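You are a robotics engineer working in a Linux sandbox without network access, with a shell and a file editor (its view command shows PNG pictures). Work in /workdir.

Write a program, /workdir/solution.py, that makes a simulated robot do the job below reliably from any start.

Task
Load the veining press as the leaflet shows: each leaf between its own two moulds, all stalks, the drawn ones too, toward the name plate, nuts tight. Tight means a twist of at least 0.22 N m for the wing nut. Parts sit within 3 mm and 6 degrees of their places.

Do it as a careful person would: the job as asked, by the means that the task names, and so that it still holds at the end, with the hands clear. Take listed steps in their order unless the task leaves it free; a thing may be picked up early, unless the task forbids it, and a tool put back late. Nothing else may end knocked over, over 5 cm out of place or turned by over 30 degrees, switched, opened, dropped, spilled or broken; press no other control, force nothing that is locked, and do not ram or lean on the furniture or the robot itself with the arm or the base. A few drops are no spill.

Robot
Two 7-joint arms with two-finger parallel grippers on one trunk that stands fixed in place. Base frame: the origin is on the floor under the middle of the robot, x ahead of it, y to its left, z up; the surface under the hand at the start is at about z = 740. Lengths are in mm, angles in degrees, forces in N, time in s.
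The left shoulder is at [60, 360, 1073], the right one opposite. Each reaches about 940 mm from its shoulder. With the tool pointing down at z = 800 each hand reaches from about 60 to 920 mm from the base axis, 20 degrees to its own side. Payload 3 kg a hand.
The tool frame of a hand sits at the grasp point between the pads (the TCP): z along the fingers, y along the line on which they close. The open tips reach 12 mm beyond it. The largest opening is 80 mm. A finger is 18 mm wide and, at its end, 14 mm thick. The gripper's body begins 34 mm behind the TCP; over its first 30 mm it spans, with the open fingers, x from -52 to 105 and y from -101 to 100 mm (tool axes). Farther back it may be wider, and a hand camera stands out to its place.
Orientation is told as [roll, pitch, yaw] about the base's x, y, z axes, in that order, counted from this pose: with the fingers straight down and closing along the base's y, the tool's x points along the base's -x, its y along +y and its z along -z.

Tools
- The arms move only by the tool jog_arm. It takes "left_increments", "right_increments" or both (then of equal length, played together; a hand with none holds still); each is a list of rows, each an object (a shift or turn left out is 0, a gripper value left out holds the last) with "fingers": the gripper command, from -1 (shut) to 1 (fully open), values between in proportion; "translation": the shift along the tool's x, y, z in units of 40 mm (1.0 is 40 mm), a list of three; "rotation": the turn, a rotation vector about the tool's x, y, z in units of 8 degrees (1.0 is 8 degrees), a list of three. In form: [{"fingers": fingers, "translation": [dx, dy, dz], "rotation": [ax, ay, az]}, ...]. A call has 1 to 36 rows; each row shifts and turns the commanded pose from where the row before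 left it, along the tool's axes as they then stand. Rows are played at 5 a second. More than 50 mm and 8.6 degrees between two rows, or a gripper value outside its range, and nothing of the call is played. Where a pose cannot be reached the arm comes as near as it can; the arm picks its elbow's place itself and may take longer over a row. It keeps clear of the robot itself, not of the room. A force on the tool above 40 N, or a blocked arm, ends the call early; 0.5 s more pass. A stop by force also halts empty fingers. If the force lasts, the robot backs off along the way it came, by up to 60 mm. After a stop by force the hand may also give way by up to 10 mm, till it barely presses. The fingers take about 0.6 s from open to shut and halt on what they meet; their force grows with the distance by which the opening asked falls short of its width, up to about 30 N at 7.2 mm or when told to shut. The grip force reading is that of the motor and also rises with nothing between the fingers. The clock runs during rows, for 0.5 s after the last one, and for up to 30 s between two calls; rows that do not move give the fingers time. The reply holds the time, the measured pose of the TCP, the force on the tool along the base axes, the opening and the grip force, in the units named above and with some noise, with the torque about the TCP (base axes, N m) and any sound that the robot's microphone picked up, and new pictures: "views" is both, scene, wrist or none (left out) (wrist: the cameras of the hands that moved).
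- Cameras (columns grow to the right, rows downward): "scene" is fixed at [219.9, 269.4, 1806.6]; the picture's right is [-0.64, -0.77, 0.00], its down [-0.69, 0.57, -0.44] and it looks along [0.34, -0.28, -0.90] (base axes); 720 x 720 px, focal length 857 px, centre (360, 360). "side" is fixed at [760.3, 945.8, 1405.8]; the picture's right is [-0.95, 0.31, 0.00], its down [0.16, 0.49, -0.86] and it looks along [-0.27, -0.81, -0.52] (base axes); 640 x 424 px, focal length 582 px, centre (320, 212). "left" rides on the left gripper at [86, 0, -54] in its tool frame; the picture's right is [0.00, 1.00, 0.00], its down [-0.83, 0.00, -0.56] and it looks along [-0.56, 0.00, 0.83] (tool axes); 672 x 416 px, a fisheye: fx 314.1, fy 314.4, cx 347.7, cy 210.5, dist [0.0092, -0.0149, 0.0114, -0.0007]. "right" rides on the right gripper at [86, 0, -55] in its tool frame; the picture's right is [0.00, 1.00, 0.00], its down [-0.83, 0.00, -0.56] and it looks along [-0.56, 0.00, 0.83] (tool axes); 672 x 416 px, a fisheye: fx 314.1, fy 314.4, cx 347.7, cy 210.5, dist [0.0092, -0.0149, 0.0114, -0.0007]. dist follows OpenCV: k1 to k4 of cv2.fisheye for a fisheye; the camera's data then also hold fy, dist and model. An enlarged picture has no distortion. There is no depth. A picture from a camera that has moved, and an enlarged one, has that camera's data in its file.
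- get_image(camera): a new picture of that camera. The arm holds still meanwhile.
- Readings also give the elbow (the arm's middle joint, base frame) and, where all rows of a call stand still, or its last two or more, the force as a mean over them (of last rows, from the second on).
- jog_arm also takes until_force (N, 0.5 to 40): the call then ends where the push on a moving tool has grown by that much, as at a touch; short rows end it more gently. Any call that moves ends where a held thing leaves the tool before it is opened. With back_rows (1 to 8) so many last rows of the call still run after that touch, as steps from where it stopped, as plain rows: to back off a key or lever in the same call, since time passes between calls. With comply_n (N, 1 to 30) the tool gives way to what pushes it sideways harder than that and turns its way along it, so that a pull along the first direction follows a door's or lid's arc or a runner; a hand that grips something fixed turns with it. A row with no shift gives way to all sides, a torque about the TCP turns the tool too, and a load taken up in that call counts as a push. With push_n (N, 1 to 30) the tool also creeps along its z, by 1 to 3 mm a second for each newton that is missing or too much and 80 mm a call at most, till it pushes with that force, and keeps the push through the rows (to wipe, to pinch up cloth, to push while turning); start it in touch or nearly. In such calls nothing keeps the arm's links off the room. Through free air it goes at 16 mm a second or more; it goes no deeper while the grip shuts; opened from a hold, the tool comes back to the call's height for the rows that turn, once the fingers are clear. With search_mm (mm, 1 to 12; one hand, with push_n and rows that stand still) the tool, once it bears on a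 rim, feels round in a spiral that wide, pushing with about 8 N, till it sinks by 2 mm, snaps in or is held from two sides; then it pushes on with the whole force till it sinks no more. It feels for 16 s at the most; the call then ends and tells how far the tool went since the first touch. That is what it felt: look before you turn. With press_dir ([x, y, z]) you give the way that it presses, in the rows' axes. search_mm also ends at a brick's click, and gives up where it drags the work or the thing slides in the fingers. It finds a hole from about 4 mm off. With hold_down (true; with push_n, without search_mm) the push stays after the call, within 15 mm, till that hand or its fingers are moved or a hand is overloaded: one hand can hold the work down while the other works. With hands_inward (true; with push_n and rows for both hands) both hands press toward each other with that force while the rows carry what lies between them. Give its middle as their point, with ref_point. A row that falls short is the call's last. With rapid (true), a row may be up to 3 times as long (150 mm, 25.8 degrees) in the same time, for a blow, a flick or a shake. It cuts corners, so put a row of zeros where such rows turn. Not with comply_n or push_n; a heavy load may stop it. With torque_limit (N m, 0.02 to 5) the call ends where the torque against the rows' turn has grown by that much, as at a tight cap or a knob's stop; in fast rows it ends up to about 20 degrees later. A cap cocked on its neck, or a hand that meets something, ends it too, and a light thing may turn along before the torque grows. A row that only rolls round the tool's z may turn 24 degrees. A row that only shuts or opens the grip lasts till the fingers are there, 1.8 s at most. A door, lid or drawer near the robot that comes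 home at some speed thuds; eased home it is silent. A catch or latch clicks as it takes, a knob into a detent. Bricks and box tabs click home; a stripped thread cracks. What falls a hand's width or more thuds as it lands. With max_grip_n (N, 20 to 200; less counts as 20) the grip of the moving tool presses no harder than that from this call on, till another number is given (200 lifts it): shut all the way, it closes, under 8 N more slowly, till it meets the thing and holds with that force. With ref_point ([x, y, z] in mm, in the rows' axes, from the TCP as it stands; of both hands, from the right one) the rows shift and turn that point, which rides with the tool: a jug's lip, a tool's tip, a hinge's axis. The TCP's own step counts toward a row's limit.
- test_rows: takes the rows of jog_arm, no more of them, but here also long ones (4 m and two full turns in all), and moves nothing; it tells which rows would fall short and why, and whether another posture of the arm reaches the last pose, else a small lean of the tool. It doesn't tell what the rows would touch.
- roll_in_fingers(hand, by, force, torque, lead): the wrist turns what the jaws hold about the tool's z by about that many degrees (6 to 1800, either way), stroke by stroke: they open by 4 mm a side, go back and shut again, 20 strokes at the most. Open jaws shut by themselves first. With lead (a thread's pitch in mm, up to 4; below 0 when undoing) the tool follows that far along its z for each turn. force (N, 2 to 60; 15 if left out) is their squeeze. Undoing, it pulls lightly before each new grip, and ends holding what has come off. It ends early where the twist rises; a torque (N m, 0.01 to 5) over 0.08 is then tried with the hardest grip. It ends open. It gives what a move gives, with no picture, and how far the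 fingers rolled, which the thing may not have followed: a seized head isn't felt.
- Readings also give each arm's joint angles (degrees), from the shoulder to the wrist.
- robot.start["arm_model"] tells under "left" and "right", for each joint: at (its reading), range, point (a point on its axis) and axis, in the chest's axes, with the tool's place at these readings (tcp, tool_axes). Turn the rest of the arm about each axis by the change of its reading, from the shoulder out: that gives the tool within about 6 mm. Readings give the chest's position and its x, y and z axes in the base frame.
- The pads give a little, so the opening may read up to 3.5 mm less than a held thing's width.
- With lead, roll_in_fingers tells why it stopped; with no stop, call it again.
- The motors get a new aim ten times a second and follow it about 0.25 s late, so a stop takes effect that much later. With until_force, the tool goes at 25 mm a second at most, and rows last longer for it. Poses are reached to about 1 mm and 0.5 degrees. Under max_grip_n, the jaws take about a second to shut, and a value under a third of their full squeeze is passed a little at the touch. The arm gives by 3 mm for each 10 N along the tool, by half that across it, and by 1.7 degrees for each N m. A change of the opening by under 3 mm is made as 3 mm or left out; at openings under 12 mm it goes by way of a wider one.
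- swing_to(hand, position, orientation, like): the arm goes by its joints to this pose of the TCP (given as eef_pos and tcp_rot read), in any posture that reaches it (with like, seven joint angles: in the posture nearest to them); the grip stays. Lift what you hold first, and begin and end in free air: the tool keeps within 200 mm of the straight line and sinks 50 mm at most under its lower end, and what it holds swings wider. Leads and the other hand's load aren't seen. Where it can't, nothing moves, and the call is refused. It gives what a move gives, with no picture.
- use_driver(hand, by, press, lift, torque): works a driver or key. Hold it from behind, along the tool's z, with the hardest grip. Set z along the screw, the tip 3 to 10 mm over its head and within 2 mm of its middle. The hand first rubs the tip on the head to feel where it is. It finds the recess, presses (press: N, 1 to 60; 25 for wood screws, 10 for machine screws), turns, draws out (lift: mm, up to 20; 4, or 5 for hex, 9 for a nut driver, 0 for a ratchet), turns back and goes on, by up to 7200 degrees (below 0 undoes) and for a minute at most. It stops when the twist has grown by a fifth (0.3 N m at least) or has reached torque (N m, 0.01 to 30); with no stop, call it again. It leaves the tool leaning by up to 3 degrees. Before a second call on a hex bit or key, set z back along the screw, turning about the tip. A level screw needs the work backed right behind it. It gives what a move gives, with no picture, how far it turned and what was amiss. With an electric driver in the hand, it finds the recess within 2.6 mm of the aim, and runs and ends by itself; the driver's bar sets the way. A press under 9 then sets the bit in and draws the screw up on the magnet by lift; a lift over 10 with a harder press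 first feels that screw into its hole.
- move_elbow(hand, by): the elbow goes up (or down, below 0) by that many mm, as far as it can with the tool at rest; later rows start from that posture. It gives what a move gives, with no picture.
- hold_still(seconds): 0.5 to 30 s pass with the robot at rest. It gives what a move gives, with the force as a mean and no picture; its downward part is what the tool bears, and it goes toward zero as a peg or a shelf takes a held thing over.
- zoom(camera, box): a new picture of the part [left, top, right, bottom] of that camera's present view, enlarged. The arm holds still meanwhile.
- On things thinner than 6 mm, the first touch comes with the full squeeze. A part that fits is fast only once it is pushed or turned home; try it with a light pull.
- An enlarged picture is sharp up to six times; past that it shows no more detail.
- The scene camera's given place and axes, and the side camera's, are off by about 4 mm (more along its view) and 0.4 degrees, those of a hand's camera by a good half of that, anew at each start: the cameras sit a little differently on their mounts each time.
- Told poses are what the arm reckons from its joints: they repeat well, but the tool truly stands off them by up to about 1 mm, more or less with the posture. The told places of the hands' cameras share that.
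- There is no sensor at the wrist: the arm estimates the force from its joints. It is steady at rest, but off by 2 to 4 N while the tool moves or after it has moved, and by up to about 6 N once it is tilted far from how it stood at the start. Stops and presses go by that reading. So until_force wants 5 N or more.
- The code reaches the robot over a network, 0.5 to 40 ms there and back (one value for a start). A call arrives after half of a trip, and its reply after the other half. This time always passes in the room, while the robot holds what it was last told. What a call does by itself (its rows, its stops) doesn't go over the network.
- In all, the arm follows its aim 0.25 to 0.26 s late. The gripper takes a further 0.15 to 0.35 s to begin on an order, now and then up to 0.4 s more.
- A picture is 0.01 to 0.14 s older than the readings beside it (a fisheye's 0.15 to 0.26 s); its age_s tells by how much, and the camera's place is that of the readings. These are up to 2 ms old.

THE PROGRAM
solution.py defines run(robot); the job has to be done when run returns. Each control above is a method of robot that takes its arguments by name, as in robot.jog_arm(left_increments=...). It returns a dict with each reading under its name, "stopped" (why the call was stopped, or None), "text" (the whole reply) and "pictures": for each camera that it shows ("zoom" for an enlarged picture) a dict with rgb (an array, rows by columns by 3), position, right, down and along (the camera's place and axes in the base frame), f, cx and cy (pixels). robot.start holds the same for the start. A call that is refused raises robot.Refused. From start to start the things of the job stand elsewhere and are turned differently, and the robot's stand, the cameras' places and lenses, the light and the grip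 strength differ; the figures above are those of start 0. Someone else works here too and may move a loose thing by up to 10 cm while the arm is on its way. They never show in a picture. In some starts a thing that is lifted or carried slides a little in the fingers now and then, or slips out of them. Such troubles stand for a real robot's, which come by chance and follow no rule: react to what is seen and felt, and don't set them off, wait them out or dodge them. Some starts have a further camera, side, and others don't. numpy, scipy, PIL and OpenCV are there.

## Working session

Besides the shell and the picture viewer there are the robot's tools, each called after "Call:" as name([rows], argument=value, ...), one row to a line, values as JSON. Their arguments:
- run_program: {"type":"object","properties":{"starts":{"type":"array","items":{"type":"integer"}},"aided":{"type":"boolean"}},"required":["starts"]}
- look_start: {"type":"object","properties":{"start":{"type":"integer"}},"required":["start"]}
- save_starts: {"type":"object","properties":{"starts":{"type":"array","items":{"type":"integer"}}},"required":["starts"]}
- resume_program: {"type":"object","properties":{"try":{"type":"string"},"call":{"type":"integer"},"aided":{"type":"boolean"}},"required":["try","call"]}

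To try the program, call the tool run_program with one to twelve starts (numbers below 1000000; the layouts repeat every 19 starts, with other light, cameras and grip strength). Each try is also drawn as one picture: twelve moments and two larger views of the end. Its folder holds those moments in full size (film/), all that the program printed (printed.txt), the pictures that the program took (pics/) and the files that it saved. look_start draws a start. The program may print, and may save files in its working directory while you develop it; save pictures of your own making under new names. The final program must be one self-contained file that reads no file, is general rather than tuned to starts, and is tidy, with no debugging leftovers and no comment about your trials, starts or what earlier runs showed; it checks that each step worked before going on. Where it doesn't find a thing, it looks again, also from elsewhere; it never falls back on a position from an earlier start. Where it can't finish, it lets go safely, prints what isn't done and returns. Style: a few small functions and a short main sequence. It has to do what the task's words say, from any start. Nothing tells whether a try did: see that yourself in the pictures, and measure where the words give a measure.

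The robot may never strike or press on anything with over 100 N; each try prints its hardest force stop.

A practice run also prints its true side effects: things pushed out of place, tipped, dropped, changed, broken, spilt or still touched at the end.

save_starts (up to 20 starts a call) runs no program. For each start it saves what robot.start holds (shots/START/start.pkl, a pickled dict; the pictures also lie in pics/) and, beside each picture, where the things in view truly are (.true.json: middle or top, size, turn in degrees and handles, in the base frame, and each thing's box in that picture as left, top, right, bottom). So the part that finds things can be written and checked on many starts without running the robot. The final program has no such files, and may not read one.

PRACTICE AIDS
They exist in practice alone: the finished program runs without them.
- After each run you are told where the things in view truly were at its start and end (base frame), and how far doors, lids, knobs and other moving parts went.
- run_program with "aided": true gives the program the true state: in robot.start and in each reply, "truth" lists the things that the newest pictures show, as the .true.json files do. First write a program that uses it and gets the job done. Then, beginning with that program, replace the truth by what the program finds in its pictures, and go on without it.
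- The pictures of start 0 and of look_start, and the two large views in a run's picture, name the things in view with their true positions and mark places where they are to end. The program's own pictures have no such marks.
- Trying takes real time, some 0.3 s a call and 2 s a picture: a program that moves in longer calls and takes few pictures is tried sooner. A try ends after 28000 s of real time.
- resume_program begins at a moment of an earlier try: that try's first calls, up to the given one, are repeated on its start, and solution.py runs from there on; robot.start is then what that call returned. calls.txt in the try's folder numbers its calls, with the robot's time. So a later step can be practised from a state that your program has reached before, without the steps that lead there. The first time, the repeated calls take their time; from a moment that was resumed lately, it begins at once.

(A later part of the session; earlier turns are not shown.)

```bash
cd /workdir && wc -l src/*.py && cat build.sh && cat src/a_head.py src/b_parts.py
```

```text
   92 src/a_head.py
  105 src/b_parts.py
   33 src/c_view.py
   86 src/d_see.py
   54 src/d_spot.py
   68 src/d_tell.py
  153 src/e_arm.py
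  217 src/f_bench.py
  219 src/g_handle.py
  162 src/h_steps.py
 1189 total
#!/bin/bash
# build.sh [final] | RES="('run',call)" STEPS=n EXP=file build.sh
cd /workdir
cat src/a_head.py src/b_parts.py src/c_view.py src/d_spot.py src/d_see.py src/d_tell.py src/e_arm.py src/f_bench.py src/g_handle.py src/h_steps.py > solution.py
if [ "$1" != final ]; then
  printf "\nRESUME=%s; STEPS=%s; PAD=%s\n" "${RES:-None}" "${STEPS:-99}" "${PAD:-0}" >> solution.py
  cat dev/trace.py >> solution.py
  [ -n "$EXP" ] && cat "$EXP" >> solution.py
fi
python -c "import solution" && wc -l solution.py
"""Loads the veining press: six moulds with three leaves between them, the bar, washers and nuts.

Poses are 4 x 4 matrices in the base frame, in mm and degrees. A part's own frame lies in the middle
of its underside, x along its length; stalks and the name plate are on its -y side.
"""
from dataclasses import dataclass, field
from functools import lru_cache
from itertools import product

import cv2
import numpy as np
from numpy.linalg import inv, norm
from scipy.spatial import ConvexHull, KDTree
from scipy.spatial.distance import cdist
from scipy.spatial.transform import Rotation


class Trouble(Exception):
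    """A step did not work."""


# ---------------------------------------------------------------- geometry

DOWN = np.diag([-1.0, 1.0, -1.0, 1.0])


def pose(at=(0, 0, 0), yaw=0, pitch=0, roll=0):
    T = np.eye(4)
    T[:3, :3] = Rotation.from_euler("xyz", [roll, pitch, yaw], degrees=True).as_matrix()
    T[:3, 3] = at
    return T


def nudge(x):
    """The pose made of a shift x[:3] and a rotation vector x[3:]."""
    T = np.eye(4)
    T[:3, :3], T[:3, 3] = cv2.Rodrigues(np.radians(x[3:6]))[0], x[:3]
    return T


def step_between(A, B):
    """The shift and rotation vector that lead from A to B, in A's axes."""
    D = inv(A) @ B
    return np.r_[D[:3, 3], Rotation.from_matrix(D[:3, :3]).as_rotvec(degrees=True)]


def carry(T, points):
    return np.asarray(points, float) @ T[:3, :3].T + T[:3, 3]


def raised(T, by):
    return pose((0, 0, by)) @ T


def at_height(T, z):
    return raised(T, z - T[2, 3])


def bearing(v):
    return np.degrees(np.arctan2(v[1], v[0]))


def yaw_of(T):
    return bearing(T[:, 1]) - 90


def tilt_of(T):
    return np.degrees(np.arccos(np.clip(T[2, 2], -1, 1)))


def wrap(angle, middle=0):
    return (angle - middle + 180) % 360 - 180 + middle


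def box(x, y, z):
    return np.array(list(product(x, y, z)), float)


def ring(radius, z, x=0, count=36):
    a = np.arange(count) * 2 * np.pi / count
    return np.c_[x + radius * np.cos(a), radius * np.sin(a), np.full(count, z)]


def grid(xs, ys, z):
    x, y = np.meshgrid(xs, ys)
    return np.dstack([x, y, np.full(x.shape, z)])


def apart(A, B):
    """The level distance between two poses."""
    return norm(A[:2, 3] - B[:2, 3])



# ---------------------------------------------------------------- the things

TABLE = 740.0                   # height of the table top
CARRY = TABLE + 145             # height of the tool between places
AREA = grid(np.arange(280, 980, 2.0), np.arange(-360, 620, 2.0), TABLE)
STUDS, STUD_TOP, PITCH = (-52.0, 52.0), 98.5, 1.25
BASE_TOP, BAR_TOP, NUT_SEAT = 18.0, 90.0, 91.0
LEAFLET_SLOPE, LEAFLET_WIDTH = np.tan(np.radians(60)), 420
WRIST_MIDDLE = -45              # middle of the last joint's range
EDGE = 0.03                     # least contrast of an edge

# Redness and yellowness, counted from the table's, and how far they may stray.
TINTS = {"table": (0, 0, 0.13), "steel": (-0.06, -0.12, 0.1), "wood": (0.14, 0.18, 0.13), "brass": (0.3, 0.76, 0.22),
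         "base": (-0.24, -0.04, 0.16), "blue": (-0.42, -0.43, 0.3), "yellow": (0.08, 0.6, 0.2),
         "red": (0.59, -0.03, 0.3), "rose": (-0.51, 0.47, 0.18), "round": (-0.39, 0.73, 0.2),
         "willow": (-0.51, 0.17, 0.22), "stalk": (-0.34, 0.33, 0.3)}


@dataclass(eq=False)
class Part:
    name: str
    solids: list                # convex pieces, each given by its corners
    colours: list               # of the first pieces
    rims: list = field(default_factory=list)      # holes and other round edges
    rests: tuple = (0,)         # heights over the table at which it may lie
    span: float = 0             # width between the fingers
    opening: float = 0          # of the fingers beside it

    @property
    def corners(self):
        return np.vstack(self.solids)

    @property
    def top(self):
        return self.corners[:, 2].max()

    def lowest(self, T):
        return min(carry(T, self.corners)[:, 2].min(), T[2, 3])

    def bounds(self, margin):
        points, margin = np.vstack([(0, 0, 0), *self.solids, *self.rims]), np.array([margin, margin, 1])
        return box(*np.transpose([points.min(0) - margin, points.max(0) + margin]))


def slab(length, width, height, bevel=0.4):
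    half = np.array([length, width, height]) / 2
    return np.vstack([box(*np.outer(half - bevel + bevel * axis, (-1, 1))) for axis in np.eye(3)]) + [0, 0, half[2]]


def disc(radius, low, high):
    return np.vstack([ring(radius, low), ring(radius, high)])


def plate(name, solid, colour):
    width, top = 2 * solid[:, 1].max(), solid[:, 2].max()
    return Part(name, [solid], [colour], [ring(4.65, top, x) for x in STUDS], span=width, opening=width + 6)


def leaf(kind, half_outline):
    blade = np.array([(side * x, y, 0) for y, x in [(-22, 0), *half_outline, (22, 0)] for side in (-1, 1)])
    stalk, wire = carry(pose(roll=90), disc(2.5, 38, 62)), carry(pose(roll=90), disc(1, 20, 39))
    return Part(f"{kind} leaf", [blade, stalk, wire], [kind, "stalk"], rests=(14.7, 2), span=5, opening=22)


def wing(side):
    outline = [(6, 3.5), (11, 4.5), (19.5, 12.5), (20, 18.5), (18, 22), (12.7, 22), (6, 9.5)]
    return np.array([(side * x, y, z) for x, z in outline for y in (-1.75, 1.75)])


BASE = Part("base", [slab(170, 90, BASE_TOP, 1.2)], ["base"], [ring(3, STUD_TOP, x) for x in STUDS])
MOULDS = {colour: plate(f"{colour} mould", slab(138, 56, 10), colour) for colour in ("blue", "yellow", "red")}
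LEAVES = {"blue": leaf("rose", [(-17.6, 9), (-8.5, 15.7), (0.5, 16.6), (11.8, 12), (18.6, 6)]),
          "yellow": leaf("round", [(-18.3, 12), (-9.8, 20), (1.2, 22), (13.4, 18.2), (20.4, 10.3)]),
          "red": leaf("willow", [(-15.7, 5.6), (-8, 8.2), (0.5, 8.7), (9.6, 7), (17, 4)])}
NUT = Part("wing nut", [disc(7.7, 0, 10), wing(-1), wing(1)], ["brass"] * 3, [ring(4.2, 0), ring(4.2, 10)],
           span=39.5, opening=50)
CORK = Part("cork block", [slab(215, 46, 14)], ["wood"])
BOARD = Part("nut board", [slab(120, 36, 8)], ["wood"])
# The sides of the steel parts mirror their surroundings, so only their top faces are looked for.
BAR = plate("press bar", box((-68.8, 68.8), (-15.8, 15.8), (12,)), "steel")
WASHER = Part("washer", [ring(11.05, 2)], ["steel"], [ring(4.3, 2)], rests=(16, 8, 0), span=22, opening=32)

# The hand in the tool frame: body, motor, camera and wrist.
HAND = [np.vstack([box((-25, 25), (-88, 88), (-34,)), box((-25, 25), (-101, 101), (-45, -110))]),
        box((-52, -25), (-13, 13), (-45, -84)),
        np.array([(x, y, z) for x, z in ((25, -92), (76, -58), (96, -48), (115, -72), (85, -105)) for y in (-24, 24)]),
        box((-50, 50), (-50, 50), (-110, -210)), box((-90, 90), (-90, 90), (-210, -300))]


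def loaded_base(height):
    """The base with the moulds stacked on it to that height."""
    moulds = [slab(138, 56, min(height - BASE_TOP, 60)) + (0, 0, BASE_TOP)] if height > BASE_TOP else []
    return Part("press", BASE.solids + moulds, BASE.colours, BASE.rims)


def top_face(part):
    return Part(part.name, [part.corners[part.corners[:, 2] > part.top - 0.1]], part.colours, part.rims)


def fingers(opening):
    """The two fingers in the tool frame."""
    return [np.vstack([box((-half, half), (side * opening / 2, side * (opening / 2 + thick)), (z,))
                       for half, thick, z in ((9, 14, 12), (11, 26, -34))]) for side in (-1, 1)]
```

```bash
cd /workdir && cat src/g_handle.py
```

```text
# ---------------------------------------------------------------- picking and placing

def grips_on(part, T):
    """The tool's poses for gripping the part at T, each with a cost."""
    leans = range(-15, 16, 5)
    if part is NUT:
        frame, yaws, leans = pose(carry(T, (0, 0, 16.5)), bearing(T[:, 0]) + 90), (0, 180), range(-55, 56, 5)
        on_pad = [(0, 2.5), (0, 5), (0, 7), (3, 6), (0, 8.5), (3, 8), (6, 7), (7.5, 8), (3, 9.5), (7.5, 9)]
    elif part is WASHER:
        frame, yaws, leans = pose(carry(T, (0, 0, 1))), range(0, 360, 15), range(-25, 26, 5)
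        on_pad = [(5, 9), (5, 10), (0, 11.7)]
    elif part in LEAVES.values():
        frame, yaws, on_pad = T @ pose((0, -50, 0)), (-90,), [(0, 8), (0, 10), (10, 9), (0, 11.7)]
    else:
        frame, yaws, on_pad = T @ pose((0, 0, 5)), (0, 180), [(0, 9), (0, 10.5)]
    beside = (-15, -10, -18) if part.rims == BAR.rims else (0,)
    return [(abs(lean) / 20 + 0.4 * rank, frame @ pose(yaw=yaw, pitch=lean) @ DOWN @ pose((x * np.clip(lean / 25, -1, 1), 0, -z)))
            for yaw in yaws for lean in leans for rank, (x, z) in enumerate(on_pad)]


def plan(bench, grips, T, goals, opening, most_lean=90):
    """The easiest arm, grip and goal for moving a thing from T, or None; after a setback it tries others."""
    clear, random = bench.clearance(), np.random.default_rng(bench.setbacks)
    options = []
    for (cost, grip), arm in product(grips, bench.arms):
        cost += arm.strain(grip) + 0.3 * (arm is not bench.arm) + min(bench.setbacks, 2) * random.random()
        if cost < 25:
            options += [(cost + extra + arm.strain(place), arm, grip, goal, place) for extra, goal in goals
                        for place in [goal @ inv(T) @ grip] if tilt_of(place @ DOWN) < most_lean]
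    failed = []
    for _, arm, grip, goal, place in sorted(options, key=lambda option: option[0]):
        if not any(arm is other and abs(tool - like).max() < 8 and abs(tool - like)[:3, :3].max() < 0.05
                   for other, like in failed for tool in (grip, place)) and clear(place, opening):
            there = [at_height(grip, CARRY), grip]
            if bench.use(arm).reaches(*there, there[0], at_height(place, CARRY), place):
                return arm, grip, goal
            failed.append((arm, place if arm.reaches(*there) else grip))
            if len(failed) > 20:
                break


def take(bench, part, T, grip):
    """Has a last look at the part, grips it and lifts it."""
    arm = bench.arm
    arm.grip(part.opening)
    arm.travel(raised(grip, 60))
    seen, share = fit([arm.look_at(part, T)], part, T, (3, 3, 1, 1, 1, 3), (3, 1.5, 0.8))
    if share < 0.45:
        raise Trouble(f"the {part.name} has been moved")
    grip = pose(seen[:3, 3], wrap(yaw_of(seen @ inv(T)))) @ pose(-T[:3, 3]) @ grip
    arm.go(raised(grip, 20))
    if arm.lower(grip) > 4:
        raise Trouble(f"the fingers are blocked beside the {part.name}")
    if part.span < 30 and T[2, 3] < TABLE + 11:       # a thin thing that lies flat: rest the tips beside it
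        arm.lower(raised(grip, -4), 5, 1)
    arm.grip(0, 20 if part.span < 30 else 200)
    arm.part, arm.hold = part, inv(arm.pose) @ seen
    arm.check_grip()
    bench.emptied.append((part, T))
    arm.go(raised(arm.aim, 20), 10)
    arm.rise()
    arm.check_grip()


def measure_hold(arm):
    arm.check_grip()
    held = arm.pose @ arm.hold
    view = arm.look_at(arm.part, held)
    T, share = fit([view], arm.part, held, (4, 4, 4, 6, 6, 6))
    if share < 0.5:
        raise Trouble(f"the {arm.part.name} has slipped in the fingers")
    arm.hold = inv(arm.pose) @ T


def release(arm):
    opening, arm.part = arm.part.opening, None
    arm.grip(opening)
    arm.go(raised(arm.aim, 15), 10)
    arm.rise()


def set_down(arm, goal):
    """Puts what the hand holds on the table."""
    place = goal @ inv(arm.hold)
    place = raised(place, max(0, TABLE + 0.8 - carry(place, np.vstack(fingers(arm.width)))[:, 2].min()))
    arm.travel(raised(place, 20))
    arm.lower(place, 6)
    release(arm)


def table_places(bench, part):
    """Poses on the bare table, with costs. A nut rights itself from a small tilt, or else lies with its wings to the robot."""
    places = []
    for at, yaw, roll in product(bench.free_spots(), range(0, 360, 30), (0, -15, 15, -28, 28, -116, 116) if part is NUT else (0,)):
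        T = pose(at, yaw, roll=roll)
        T = raised(T, TABLE + 1 - min(carry(T, part.corners)[:, 2].min(), TABLE if roll == 0 else np.inf))
        cost = abs(roll) / 20 if abs(roll) < 90 else 14 + 4 * T[0, 2]
        places += [(cost, T), (cost + 1, raised(T, 4))]
    return places


def pull(bench, part, T, by):
    """Draws a flat part toward the robot, with the finger tips behind it."""
    edge = T @ pose((0, abs(part.corners[:, 1]).max() + 5, part.top - 5.5), yaw=90)
    clear = bench.clearance()
    hooks = [(abs(lean - 20) / 10, edge @ pose(pitch=-lean) @ pose(yaw=spin) @ DOWN @ pose((-corner, 0, -12)))
             for lean in range(10, 36, 5) for spin, corner in ((0, 9), (180, -9))]
    choice = plan(bench, [hook for hook in hooks if clear(hook[1], 60)], T, [(0, T @ pose((0, -by - 3, 0)))], 60)
    if not choice:
        raise Trouble(f"the {part.name} is out of reach")
    arm, hook, goal = choice
    arm.grip(60)
    arm.travel(raised(hook, 20))
    if arm.lower(hook) > 2:
        raise Trouble(f"the fingers are blocked behind the {part.name}")
    arm.lower(goal @ inv(T) @ arm.aim, 20)
    arm.go(pose(3 * T[:3, 1] + (0, 0, 12)) @ arm.aim, 10)
    arm.rise()


def away_from_robot(T):
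    return T if T[0, 1] > 0 else T @ pose(yaw=180)


def make_room(bench, part, T):
    """Draws a plate off the leaflet until the hand fits over it, and first the cork block where that is in the way."""
    T, clear = away_from_robot(T), bench.clearance()
    for by in range(4, 100, 2):
        drawn = T @ pose((0, -by, 0))
        if any(clear(grip, part.opening) for _, grip in grips_on(part, drawn @ pose((0, 4, 0)))[::4]):
            break
    needed = carry(drawn, np.vstack([box((-69, 69), (-part.span / 2 - 3,), (0,)), box((-25, 25), (-part.span / 2 - 21,), (0,))]))
    if part is BAR:
        bench.survey()
        cork = away_from_robot(bench.find(CORK))
        x, y, _ = carry(inv(cork), needed).T
        overlap = 23 - y[(abs(x) < 112) & (y > -40)].min(initial=23)
        if overlap > 0:
            pull(bench, CORK, cork, min(overlap + 1, 40))
    pull(bench, part, T, by)
    return drawn


def board_points(bench, part, T):
    """Points on the nut boards, each with a peg for the nut and a rib for the washer."""
    shapes = [grid(np.linspace(-60, 60, 81), np.linspace(-18, 18, 25), 8.5).reshape(-1, 3),
              grid(np.linspace(-40, -32, 5), np.linspace(-17, 17, 18), 16).reshape(-1, 3),
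              *(ring(3.5, z, 25, 12) for z in (11, 14, 17))]
    for board in bench.boards:
        wrong_way = (carry(inv(board), T[:3, 3])[0] > 0) != (part is NUT)
        yield carry(board @ pose(yaw=180 * wrong_way), np.vstack(shapes))


def fetch(bench, part, T, seats, most_lean):
    """Lifts the part at T in a grip that suits one of its seats on the press; returns that seat."""
    for _ in range(5):
        clear = bench.clearance(board_points(bench, part, T))
        grips = [(cost, grip) for cost, grip in grips_on(part, T)
                 if clear(grip, part.opening) and clear(grip, part.span)]
        if not grips and part.span > 30 and part is not NUT:
            guess = make_room(bench, part, T)
        elif choice := plan(bench, grips, T, [(0, bench.press @ seat) for seat in seats], part.opening, most_lean):
            take(bench, part, T, choice[1])
            return inv(bench.press) @ choice[2]
        elif choice := plan(bench, grips, T, table_places(bench, part), part.opening):
            arm, grip, guess = choice
            take(bench, part, T, grip)
            measure_hold(arm)
            set_down(arm, guess)
            guess = at_height(guess, TABLE)
        else:
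            raise Trouble(f"the {part.name} is out of reach")
        moved, view = bench.measure(part, guess)
        if moved is None:
            raise Trouble(f"the {part.name} is not where it was put")
        T = read_mould(view, moved)[0] if part in MOULDS.values() else moved
    raise Trouble(f"no grip was found for the {part.name}")


def line_up(bench, seat):
    """Measures the press and the held part; returns the tool's pose that puts the part on the seat."""
    arm = bench.arm
    bench.measure_press(bench.press @ seat @ inv(arm.hold))
    measure_hold(arm)
    return bench.press @ seat @ inv(arm.hold)


def slide_on(bench, place, play):
    """Lowers the held part over the studs to within the play of its place, feeling round where it catches."""
    arm = bench.arm
    entry = bench.press[2, 3] + STUD_TOP - (place @ arm.hold)[2, 3]
    arm.travel(raised(place, entry + 14))
    for height in (entry + 4, entry + 3):
        arm.go(raised(place, height), 5)
    for search in [{}] + [{"search_mm": 4}] * 3:
        if arm.lower(at_height(arm.aim, place[2, 3]), step=3) > 1:
            arm.press_down([{}] * 3, 8, **search)
        if arm.pose[2, 3] < place[2, 3] + play:
            return arm.check_grip()
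    raise Trouble(f"the {arm.part.name} does not go onto the studs")


def let_go(bench):
    """Puts down whatever the hand still holds and raises the hand."""
    arm = bench.arm
    try:
        arm.jog([{}] * 3)
        if arm.part:
            arm.check_grip()
            arm.rise()
            held = arm.pose @ arm.hold
            lowest = min(carry(held, arm.part.corners)[:, 2].min(), held[2, 3])
            set_down(arm, pose(bench.free_spots()[0] + (0, 0, 1) - (*held[:2, 3], lowest)) @ held)
    except Trouble:
        arm.part = None
    arm.grip(arm.width + 12)
    arm.rise()
```

```bash
cd /workdir && cat src/h_steps.py
```

```text
# ---------------------------------------------------------------- the steps

def seated(bench, part, seat):
    """Whether a look shows the part on that seat."""
    arm, goal = bench.arm, bench.press @ seat
    arm.grip(80)
    arm.face(goal, distance=120)
    model, enough = part if part in LEAVES.values() else top_face(part), 0.6
    if part is WASHER:                    # steel on steel: only the near side of its rim shows
        model, enough = Part(part.name, part.solids, part.colours), 0.2
    T, share = fit([arm.look_at(part, goal)], model, goal, (2, 2, 1, 1, 1, 3), (2.5, 1.5, 0.8))
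    return share > enough and (abs(step_between(goal, T)) < (2.5, 2.5, 2.5, 4, 4, 4)).all()


def stack_plate(bench, part, upper=False):
    """Puts a mould or the bar over the studs."""
    def wanted(view, T):
        if part is BAR:
            return T
        T, is_upper = read_mould(view, T)
        return T if is_upper == upper else None

    seat = pose((0, 0, bench.stack))
    if not (bench.setbacks and seated(bench, part, seat)):
        seats = [seat, seat @ pose(yaw=180)] if part is BAR else [seat]
        slide_on(bench, line_up(bench, fetch(bench, part, bench.find(part, wanted), seats, 16)), 4)
        release(bench.arm)
        if not seated(bench, part, seat):
            raise Trouble(f"the {part.name} is not seated")
    bench.stack += part.top


def lay_leaf(bench, part):
    """Lays a leaf in the hollow of the top mould."""
    seat = pose((0, 0, bench.stack - 2))
    T = bench.measure(part, bench.press @ seat)[0] if bench.setbacks else None
    if T is None or not seated(bench, part, seat):
        fetch(bench, part, bench.find(part) if T is None else T, [raised(seat, 1)], 16)
        place = line_up(bench, raised(seat, 1))
        bench.arm.travel(raised(place, 12))
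        bench.arm.lower(place, 6)
        release(bench.arm)
        if not seated(bench, part, seat):
            raise Trouble(f"the {part.name} does not lie in its hollow")


def put_washer(bench, stud):
    """Puts a washer over a stud, as far down as the fingers allow."""
    seat = pose((stud, 0, bench.stack))
    if not (bench.setbacks and seated(bench, WASHER, seat)):
        seats = [pose((stud, 0, STUD_TOP - 3.3), yaw) for yaw in range(0, 360, 30)]
        place = line_up(bench, fetch(bench, WASHER, bench.find(WASHER), seats, 36))
        room = carry(place, np.vstack(fingers(WASHER.span)))[:, 2].min() - (bench.press @ seat)[2, 3]
        slide_on(bench, raised(place, 1 - room), 2)
        release(bench.arm)
        if not seated(bench, WASHER, seat):
            raise Trouble("the washer is not on its stud")


def screwed(nut, angle):
    """The nut's pose after turning down by that angle."""
    return raised(nut @ pose(yaw=-angle), -PITCH * angle / 360)


def start_nut(bench, stud):
    """Sets a nut on a stud and gives it a first long turn, pressing lightly; returns its pose."""
    seats = [pose((stud, 0, STUD_TOP - 2.5), yaw) for yaw in range(0, 360, 90)]
    seat = fetch(bench, NUT, bench.find(NUT), seats, 4)
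    arm = bench.arm
    seat = seat @ pose(yaw=135 - arm.wound(bench.press @ seat @ inv(arm.hold)))
    slide_on(bench, line_up(bench, seat), 1.8)
    turn = step_between(inv(arm.hold), pose(yaw=-8) @ inv(arm.hold))
    arm.press_down([as_row(turn)] * 34, 5)
    turned = arm.pose
    arm.go(raised(turned, 5), 2)
    if arm.force[2] > -4 and arm.pose[2, 3] > turned[2, 3] + 1:
        raise Trouble("the nut has not taken the thread")
    release(arm)
    return screwed(bench.press @ seat, 272)


def nut_on(bench, stud):
    """The pose of the nut that stands on this stud, or None."""
    top = bench.press @ pose((stud, 0, NUT_SEAT))
    T, _ = bench.measure(NUT, top)
    return None if T is None or apart(T, top) > 12 or tilt_of(T) > 8 else pose(T[:3, 3], yaw_of(T))


def grip_wings(arm, nut):
    """Grips a nut on its stud by the flats of its wings, with the finger tips on its hub; returns its pose."""
    hold = min((nut @ pose((0, 0, 22), yaw) @ DOWN for yaw in (0, 180)), key=lambda T: abs(arm.wound(T) - 60))
    arm.go(raised(hold, 15))
    above = arm.lower(raised(hold, -4), 6, 3)
    arm.grip(0)
    if not (0 < above < 8 and 2 < arm.width < 5):
        raise Trouble("the fingers miss the wings of the nut")
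    return raised(nut, above - 4)


def run_down(arm, nut):
    """Turns the nut until its wings pry the fingers apart, which takes over 0.4 N m."""
    arm.grip(12)
    for _ in range(16):
        nut = grip_wings(arm, nut)
        stroke, pried = arm.wound(arm.aim) + 90, arm.width + 1.8
        count = 1 if nut[2, 3] > TABLE + NUT_SEAT + 2 else int(stroke / 14) + 1
        for _ in range(count):
            if arm.width < pried:
                arm.roll(stroke / count)
        nut, tight = screwed(nut, stroke), arm.width >= pried
        arm.grip(arm.width + 9)
        arm.go(raised(arm.aim, 15))
        if tight:
            return arm.rise()
        arm.roll(-180)
    raise Trouble("the nut does not get tight")


def fasten_nut(bench, stud):
    """Screws a nut onto the stud, unless one is there, and tightens it."""
    nut = nut_on(bench, stud) if stud in bench.nuts else None
    if nut is None:
        bench.nuts.discard(stud)
        nut = start_nut(bench, stud)
    elif nut[2, 3] > TABLE + NUT_SEAT + 1.7 and not bench.setbacks:
        raise Trouble("the nut is not down on its washer")
    bench.nuts.add(stud)
    run_down(bench.arm, nut)


def insist(bench, step, *details):
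    """Does a step; after a setback it frees the hand, looks everything over again and starts the step anew."""
    for bench.setbacks in range(6):
        try:
            if bench.setbacks:
                bench.survey()
            return step(bench, *details)
        except Trouble as trouble:
            print(f"Setback: {trouble}")
            let_go(bench)
    raise Trouble("too many setbacks")


def run(robot):
    steps = [("measuring the press", get_ready)]
    for colour, mould in MOULDS.items():
        steps += [(f"lower {mould.name}", stack_plate, mould), (LEAVES[colour].name, lay_leaf, LEAVES[colour]),
                  (f"upper {mould.name}", stack_plate, mould, True)]
    steps += [(BAR.name, stack_plate, BAR), ("looking for the small parts", Bench.survey)]
    steps += [(WASHER.name, put_washer, stud) for stud in STUDS]
    steps += [(name, fasten_nut, stud) for name in (NUT.name, "last check of a nut") for stud in STUDS]
    bench = Bench(robot)
    try:
        bench.use(bench.arms[0])
        while steps:
            insist(bench, *steps[0][1:])
            steps.pop(0)
        bench.arm.park()
    except (Trouble, robot.Refused) as trouble:
        print(f"Stopped: {trouble}. Not done: {', '.join(step[0] for step in steps)}")
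```

```bash
cd /workdir && cat src/e_arm.py src/f_bench.py
```

```text
# ---------------------------------------------------------------- arms

def as_row(step):
    return {"translation": list(step[:3] / 40), "rotation": list(step[3:] / 8)}


class Arm:
    """One arm with its gripper and its camera."""

    def __init__(self, robot, side):
        self.robot, self.side, self.sign = robot, side, 1 if side == "left" else -1
        self.shoulder = pose((*robot.start["arm_model"][side]["point"][0][:2], robot.start["chest position"][2]))
        self.read(robot.start)
        self.aim = self.pose
        self.lens = robot.start["pictures"][side]
        self.mount = inv(self.pose) @ camera_pose(self.lens)
        self.mount_error, self.table_colour = np.eye(4), np.zeros(3)
        self.part = self.hold = None      # what the fingers hold, and its pose in the tool frame

    def read(self, reply):
        roll, pitch, yaw = reply[self.side + "_tcp_rot"]
        self.pose = pose(reply[self.side + "_eef_pos"], yaw, pitch, roll) @ DOWN
        self.force = np.array(reply[self.side + "_force"])
        self.width = reply[self.side + "_grip_width"]
        self.joints = reply[self.side + "_joint angles"]

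    def heading(self, T):
        return bearing(T[:2, 3] - self.shoulder[:2, 3])

    def wrist(self, T, near=WRIST_MIDDLE):
        """About what the last joint reads at this pose of the tool."""
        return wrap(self.sign * (yaw_of(T) - self.heading(T)), near)

    def wound(self, T):
        """How far the tool can turn clockwise from this pose until the last joint is in the middle of its range."""
        return self.sign * (self.wrist(T) - WRIST_MIDDLE)

    def strain(self, T):
        """Grows as the pose nears the ends of the arm's reach or of the last joint's range."""
        reach = norm(carry(T, (0, 0, -210)) - self.shoulder[:3, 3])
        twist = abs(self.wound(T))
        return (reach / 400 + max(reach - 765, 0) ** 2 / 300 + max(380 - reach, 0) / 20
                + twist / 200 + max(twist - 130, 0) / 15)

    def rows(self, start, goal, wrist, step, turn_step):
        """Rows of a straight move, turning the way that keeps the last joint in its range."""
        swing = wrap(self.heading(goal) - self.heading(start))
        turn = self.sign * (self.wrist(goal) - self.wrist(start, wrist)) + swing
        if abs(wrap(turn)) < 10 and apart(start, goal) < 120:
            turn = wrap(turn)
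        lean = step_between(pose(yaw=turn) @ start, goal) * [0, 0, 0, 1, 1, 1]
        shift = goal[:3, 3] - start[:3, 3]
        count = int(max(norm(shift) / step, (abs(turn) + norm(lean)) / turn_step)) + 1
        path = []
        for share in np.linspace(0, 1, count + 1):
            path.append(pose(yaw=share * turn) @ start @ nudge(share * lean))
            path[-1][:3, 3] = start[:3, 3] + share * shift
        return [as_row(step_between(a, b)) for a, b in zip(path, path[1:])]

    def jog(self, rows, **options):
        """Plays the rows; returns why they were stopped, if they were."""
        for first in range(0, len(rows), 36):
            reply = self.robot.jog_arm(**{self.side + "_increments": rows[first:first + 36]}, **options)
            self.read(reply)
            if reply["stopped"]:
                self.aim = self.pose
                return reply["stopped"]

    def go(self, goal, step=40, **limit):
        """A straight move. Given a limit of force or torque, it may end early and then says so."""
        stopped = self.jog(self.rows(self.aim, goal, self.joints[6], step, 8) + [{}] * 2, **limit)
        if stopped and not limit:
            raise Trouble(f"the {self.side} arm was stopped: {stopped}")
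        if not stopped:
            miss = step_between(goal, self.pose)
            self.aim = goal @ nudge(miss * np.where(abs(miss) > [1.2] * 3 + [0.6] * 3, 1, 0.5))
        return bool(stopped)

    def lower(self, goal, force=8, step=5):
        """Goes gently toward the goal; returns how far above it a touch ended the move."""
        return self.pose[2, 3] - goal[2, 3] if self.go(goal, step, until_force=force) else 0

    def press_down(self, rows, force, **options):
        """Plays the rows while the tool pushes straight down."""
        self.jog(rows, push_n=force, press_dir=list(-self.pose[2, :3]), **options)
        self.aim = self.pose

    def roll(self, angle):
        """Turns the tool about its own axis, clockwise as seen from behind."""
        count = int(abs(angle) / 23) + 1
        self.aim = self.aim @ pose(yaw=angle)
        if stopped := self.jog([{"rotation": [0, 0, angle / count / 8]}] * count):
            raise Trouble(f"the {self.side} arm was stopped: {stopped}")

    def rise(self, height=CARRY):
        if self.aim[2, 3] < height - 3:
            self.go(at_height(self.aim, height), 25)

    def travel(self, goal):
        """Up to a safe height, across and down."""
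        self.rise()
        self.go(at_height(goal, max(CARRY, goal[2, 3])))
        if goal[2, 3] < CARRY:
            self.go(goal)

    def park(self):
        self.travel(pose((380, 75 + 405 * self.sign, TABLE + 310)) @ DOWN)

    def unfold(self):
        """Swings from the parked pose toward the table, into a posture with the elbow up and no twist."""
        self.read(self.robot.swing_to(hand=self.side, position=[600, 80 + 180 * self.sign, TABLE + 290],
                                      orientation=[0, 0, 0], like=[20, 20, 0, 100, 0, 70, 20]))
        self.aim = self.pose

    def reaches(self, *goals):
        rows, start, wrist = [], self.aim, self.joints[6]
        for goal in goals:
            rows += self.rows(start, goal, wrist, 300, 60)
            start, wrist = goal, self.wrist(goal)
        return "in reach" in self.robot.test_rows(**{self.side + "_increments": rows})["text"]

    def grip(self, opening, squeeze=200):
        self.jog([{"fingers": min(opening, 80) / 40 - 1}, {}], max_grip_n=squeeze)

    def check_grip(self):
        if not -3.7 < self.width - self.part.span < 1.5:
            part, self.part = self.part, None
            raise Trouble(f"the {part.name} is not in the fingers")

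    def look(self, points):
        """An enlarged picture of these points, taken once the arm has come to rest."""
        self.read(self.robot.hold_still(seconds=0.6))
        v = carry(inv(self.pose @ self.mount @ self.mount_error), points)
        off_axis = norm(v[:, :2], axis=1, keepdims=True) + 1e-9
        pixels = self.lens["f"] * np.arctan2(off_axis, v[:, 2:]) * v[:, :2] / off_axis
        pixels += [self.lens["cx"], self.lens["cy"]]
        size = np.array(self.lens["rgb"].shape[1::-1])
        low, high = np.clip(pixels.min(0) - 8, 0, size - 40), np.clip(pixels.max(0) + 8, 40, size)
        reply = self.robot.zoom(camera=self.side, box=[int(n) for n in (*low, *high)])
        return View(self, reply["pictures"]["zoom"])

    def look_at(self, part, T, margin=12):
        view = self.look(carry(T, part.bounds(margin)))
        if self.part not in (None, part):
            view.in_the_way.append(carry(self.pose @ self.hold, self.part.bounds(1)))
        return view

    def face(self, T, spin=0, distance=135):
        """Points the tool at a place from above, leaning as far as the reach needs."""
        lean = np.clip((apart(self.shoulder, T) - 700) / 7, 0, 25)
        self.travel(pose(T[:3, 3], self.heading(T), -lean) @ pose((0, 0, distance), spin) @ DOWN)


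# ---------------------------------------------------------------- the table

@lru_cache
def hand_faces(opening):
    return [ConvexHull(piece).equations for piece in fingers(opening) + HAND]


def pierce(points, pieces):
    return any((points @ faces[:, :3].T + faces[:, 3] < 0).all(1).any() for faces in pieces)


class Bench:
    """The two arms and what they have seen of the table."""

    def __init__(self, robot):
        self.arms = [Arm(robot, side) for side in ("left", "right")]
        self.arm = self.arms[1]           # the one at work; the other is parked
        self.views, self.surveys = [], 0
        self.emptied = []                 # places cleared since the last survey
        self.press = self.foot = None     # the base's pose, and the middle of the leaflet's lower edge
        self.room, self.boards = None, []  # over the area: the distance to the nearest thing
        self.stack, self.nuts = BASE_TOP, set()
        self.setbacks = 0                 # in the present step

    def use(self, arm):
        if arm is not self.arm or abs(arm.joints[2]) > 60:
            self.arm.park()
            self.arm = arm
            arm.unfold()
        return arm

    def nearest_arm(self, T):
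        return self.use(min(self.arms, key=lambda arm: apart(arm.shoulder, T) - 30 * (arm is self.arm)))

    def survey(self):
        """Pictures of the whole table, each time from other places."""
        ahead, aside, height = [(0, 180, 395), (40, 110, 330), (-30, 250, 360)][self.surveys % 3]
        self.views, self.emptied = [], []
        for arm in sorted(self.arms, key=lambda arm: arm is not self.arm):
            self.use(arm).grip(80)
            y = 130 + arm.sign * aside
            for x in (370, 600 + ahead):
                arm.travel(pose((x, y, TABLE + height)) @ DOWN)
                self.views.append(arm.look(box((x - 100, x + 340), (y - 320, y + 320), (TABLE,))))
            arm.table_colour += np.nanmedian([view.colour(AREA[::4, 20:240:4]) for view in self.views[-2:]], (0, 1, 2))
        bare = np.pad(likeness(self.views, AREA, "table") > 0.25, 1)
        self.room = 2 * cv2.distanceTransform(bare.astype(np.uint8), cv2.DIST_L2, 5)[1:-1, 1:-1]
        self.surveys += 1
        if self.stack == BAR_TOP:
            self.measure_boards()
        if self.foot is not None:
            self.measure_press(pose(yaw=self.nearest_arm(self.press).heading(self.press)) @ DOWN)

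    def measure_boards(self):
        """Finds the two nut boards. The close pictures join the survey, in which a washer hardly shows."""
        self.boards = []
        for guess in self.candidates(BOARD):
            arm = self.nearest_arm(guess)
            arm.face(guess, distance=170)
            self.views.append(arm.look_at(BOARD, guess, 40))
            T, share = best_fit(fit(self.views[-1:], BOARD, guess @ pose((0, y, 0), yaw), (6, 6, 0.3, 0.1, 0.1, 6))
                                for y in range(-12, 13, 6) for yaw in (-6, 0, 6))
            if share > 0.7:
                self.boards.append(T)
            if len(self.boards) == 2:
                break

    def behind_leaflet(self, points, margin):
        x, y, z = np.moveaxis(points - self.foot, -1, 0)
        return (abs(y) < LEAFLET_WIDTH / 2 + 25) & (x + margin > z / LEAFLET_SLOPE)

    def press_points(self):
        tops = [grid(np.linspace(-x, x, 36), np.linspace(-y, y, 20), z).reshape(-1, 3)
                for x, y, z in ((86, 46, BASE_TOP), (70, 29, self.stack))]
        studs = [ring(6, z, x, 8) for x in STUDS for z in np.arange(STUD_TOP + 2, self.stack, -5)]
        nuts = [ring(radius, z, x) for x in self.nuts for radius in (8, 15, 22) for z in (105, 116)]
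        return carry(self.press, np.vstack(tops + studs + nuts))

    def clearance(self, ground=()):
        """A test of whether the hand has room at a pose; ground holds further points to keep off."""
        hard = np.vstack([self.press_points(), *ground])
        clutter = AREA[::3, ::3][self.room[::3, ::3] == 0] + (0, 0, 28)

        def clear(tool, opening):
            tips, body = carry(tool, np.vstack(fingers(opening))), carry(tool, np.vstack(HAND))
            faces = hand_faces(opening)
            return not (tips[:, 2].min() < TABLE + 0.6 or body[:, 2].min() < TABLE + 6
                        or self.behind_leaflet(tips, 1).any() or self.behind_leaflet(body, 6).any()
                        or pierce(carry(inv(tool), hard), faces)
                        or body[:, 2].min() < TABLE + 28 and pierce(carry(inv(tool), clutter), faces[2:]))
        return clear

    def free_spots(self):
        """Three roomy places on the bare table, near the press and this arm."""
        to_press, to_arm = (norm(AREA[..., :2] - T[:2, 3], axis=2) for T in (self.press, self.arm.shoulder))
        merit = np.minimum(self.room, 130) - 0.15 * abs(to_press - 260) - 0.2 * abs(to_arm - 580)
        spots = []
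        for _ in range(3):
            spots.append(AREA[np.unravel_index(merit.argmax(), merit.shape)])
            merit[norm(AREA - spots[-1], axis=2) < 70] = -np.inf
        return spots

    def candidates(self, part):
        """Where the survey shows something like the part on the table, the likeliest first."""
        allowed = np.maximum.accumulate(self.room > 12, axis=1) & ~self.behind_leaflet(AREA, 8)
        allowed &= AREA[..., 0] < self.foot[0] + 50
        allowed &= (abs(carry(inv(self.press), AREA)[..., :2]) > (90, 50)).any(2)
        found = [found for rest in {part.rests[0], part.rests[-1]}
                 for found in spot(self.views, part, AREA, TABLE + rest, allowed)]
        found.sort(key=lambda found: -found[0])
        places, emptied = [], [T for taken, T in self.emptied if taken is part]
        for score, T in found:
            if score > max(0.1, 0.4 * found[0][0]) and all(apart(T, other) > 25 for other in places + emptied):
                places.append(T)
        return places[:5]

    def measure(self, part, guess):
        """The part's pose from a close look near the guess, and a picture; no pose if it isn't there."""
        arm, views = self.nearest_arm(guess), []
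        reach = abs(part.corners).max() + 25
        middle = raised(guess, part.top / 2)
        arm.grip(80)
        for spin in {NUT: (-55, 0, 55), WASHER: (-35, 35)}.get(part, (0,)):
            arm.face(middle, spin, max(125, reach + 50))
            views.append(arm.look(middle[:3, 3] + box((-reach, reach), (-reach, reach), (0,))))
        if part is NUT:
            T, share = nut_pose(views, middle[:3, 3])
            return (T if share > 0.65 else None), views[0]
        area = guess[:3, 3] + grid(*[np.arange(-reach - 15, reach + 15)] * 2, 0)
        levels = [TABLE + rest for rest in part.rests] if guess[2, 3] < TABLE + 20 else [guess[2, 3]]
        guesses = [spot(views, part, area, level)[0][1] for level in levels]
        for slack in ((6, 6, 1, 0.5, 0.5, 6), (6, 6, 6, 12, 12, 6)):
            T, share = best_fit(fit(views, part, G, slack) for G in guesses)
            if share > 0.8:
                break
        return (T if share > 0.65 else None), views[0]

    def find(self, part, accept=lambda view, T: T):
        """The measured pose of a part on the table that is accepted."""
        for guess in self.candidates(part):
            T, view = self.measure(part, guess)
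            if T is not None and (T := accept(view, T)) is not None:
                return T
        raise Trouble(f"no {part.name} was found")

    def measure_press(self, tool):
        """Looks at the press from both sides, past what the hand holds, with the tool turned as given."""
        arm, model = self.arm, loaded_base(self.stack)
        for _ in range(3):
            above, views = raised(self.press, 20), []
            above[:3, :3] = tool[:3, :3]
            for eye in sorted((above @ pose((-10, side, -130)) for side in (-80, 80)), key=lambda T: apart(T, arm.aim)):
                arm.travel(eye)
                views.append(arm.look_at(model, self.press))
            guess = pose((*self.press[:2, 3], TABLE), yaw_of(self.press))
            T, share = best_fit(fit(views, model, guess, (3, 3, 1.5, 0.05, 0.05, 3), reaches)
                                for reaches in ((2, 1.5, 1, 0.8), (8, 5, 3, 1.5, 0.8)))
            if share > 0.55:
                self.press = T
                return
            arm.go(raised(arm.aim, 170))
            view = arm.look(guess[:3, 3] + box((-200, 200), (-200, 200), (0,)))
            T = spot([view], BASE, guess[:3, 3] + grid(*[np.arange(-210, 210, 2.0)] * 2, 0), TABLE)[0][1]
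            self.press = min((T, T @ pose(yaw=180)), key=lambda way: abs(wrap(yaw_of(way) - yaw_of(guess))))
        raise Trouble("the press cannot be measured")


def calibrate(bench, arm):
    """Measures the base from all round, and with it how the arm's camera sits; returns the pictures."""
    bench.use(arm)
    eyes = [bench.press @ pose((0, 0, 30), yaw, lean) @ pose((0, 0, 150)) @ DOWN
            for yaw in (0, 90, 180, 270) for lean in (-22, 15)]
    views, seen = [], []
    for eye in sorted(eyes, key=arm.wrist):
        if arm.reaches(eye):
            arm.travel(eye)
            view = arm.look_at(BASE, bench.press, 20)
            T, share = fit([view], BASE, bench.press, (20, 20, 5, 1, 1, 5), (10, 6, 3, 1.5))
            if share > 0.5:
                views.append(view)
                seen.append(T)
    if len(views) < 4:
        raise Trouble("the base cannot be measured")
    x = np.zeros(12)
    for reach in (1.5, 1, 0.8):
        found = [match_edges(view, BASE, T, reach) for view, T in zip(views, seen)]

        def residuals(x):
            arm.mount_error = nudge(x[:6])
            return np.concatenate([misses(v, bench.press @ nudge(x[6:]), m)[m[3] > EDGE] for v, m in zip(views, found)])

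        for tolerance in (3, 1, 0.2):
            x = adjust(residuals, x, (9, 9, 9, 1, 1, 1, 20, 20, 2, 0.3, 0.3, 9), tolerance)
        arm.mount_error = nudge(x[:6])
        seen = [bench.press @ nudge(x[6:])] * len(views)
    bench.press = pose((*seen[0][:2, 3], TABLE), yaw_of(seen[0]))
    return views


def get_ready(bench):
    """Finds the base, its name plate and the leaflet, and calibrates both hand cameras."""
    if not bench.views:
        bench.survey()
    score, bench.press = spot(bench.views, BASE, AREA, TABLE)[0]
    if score < 0.3:
        raise Trouble("the base was not found")
    views = [view for arm in sorted(bench.arms, key=lambda arm: arm is not bench.arm) for view in calibrate(bench, arm)]
    front, back = (name_plate_seen(views, bench.press @ pose(yaw=yaw)) for yaw in (0, 180))
    if abs(front - back) < 0.04:
        raise Trouble("the name plate was not found")
    bench.press = bench.press @ pose(yaw=0 if front > back else 180)
    roughly = pose(leaflet_foot(bench.views))
    arm = bench.nearest_arm(roughly)
    arm.face(roughly @ pose((-30, 0, 0)), distance=220)
    bench.foot = leaflet_foot(bench.views + [arm.look(carry(roughly, box((-40, 40), (-230, 230), (0,))))])
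```

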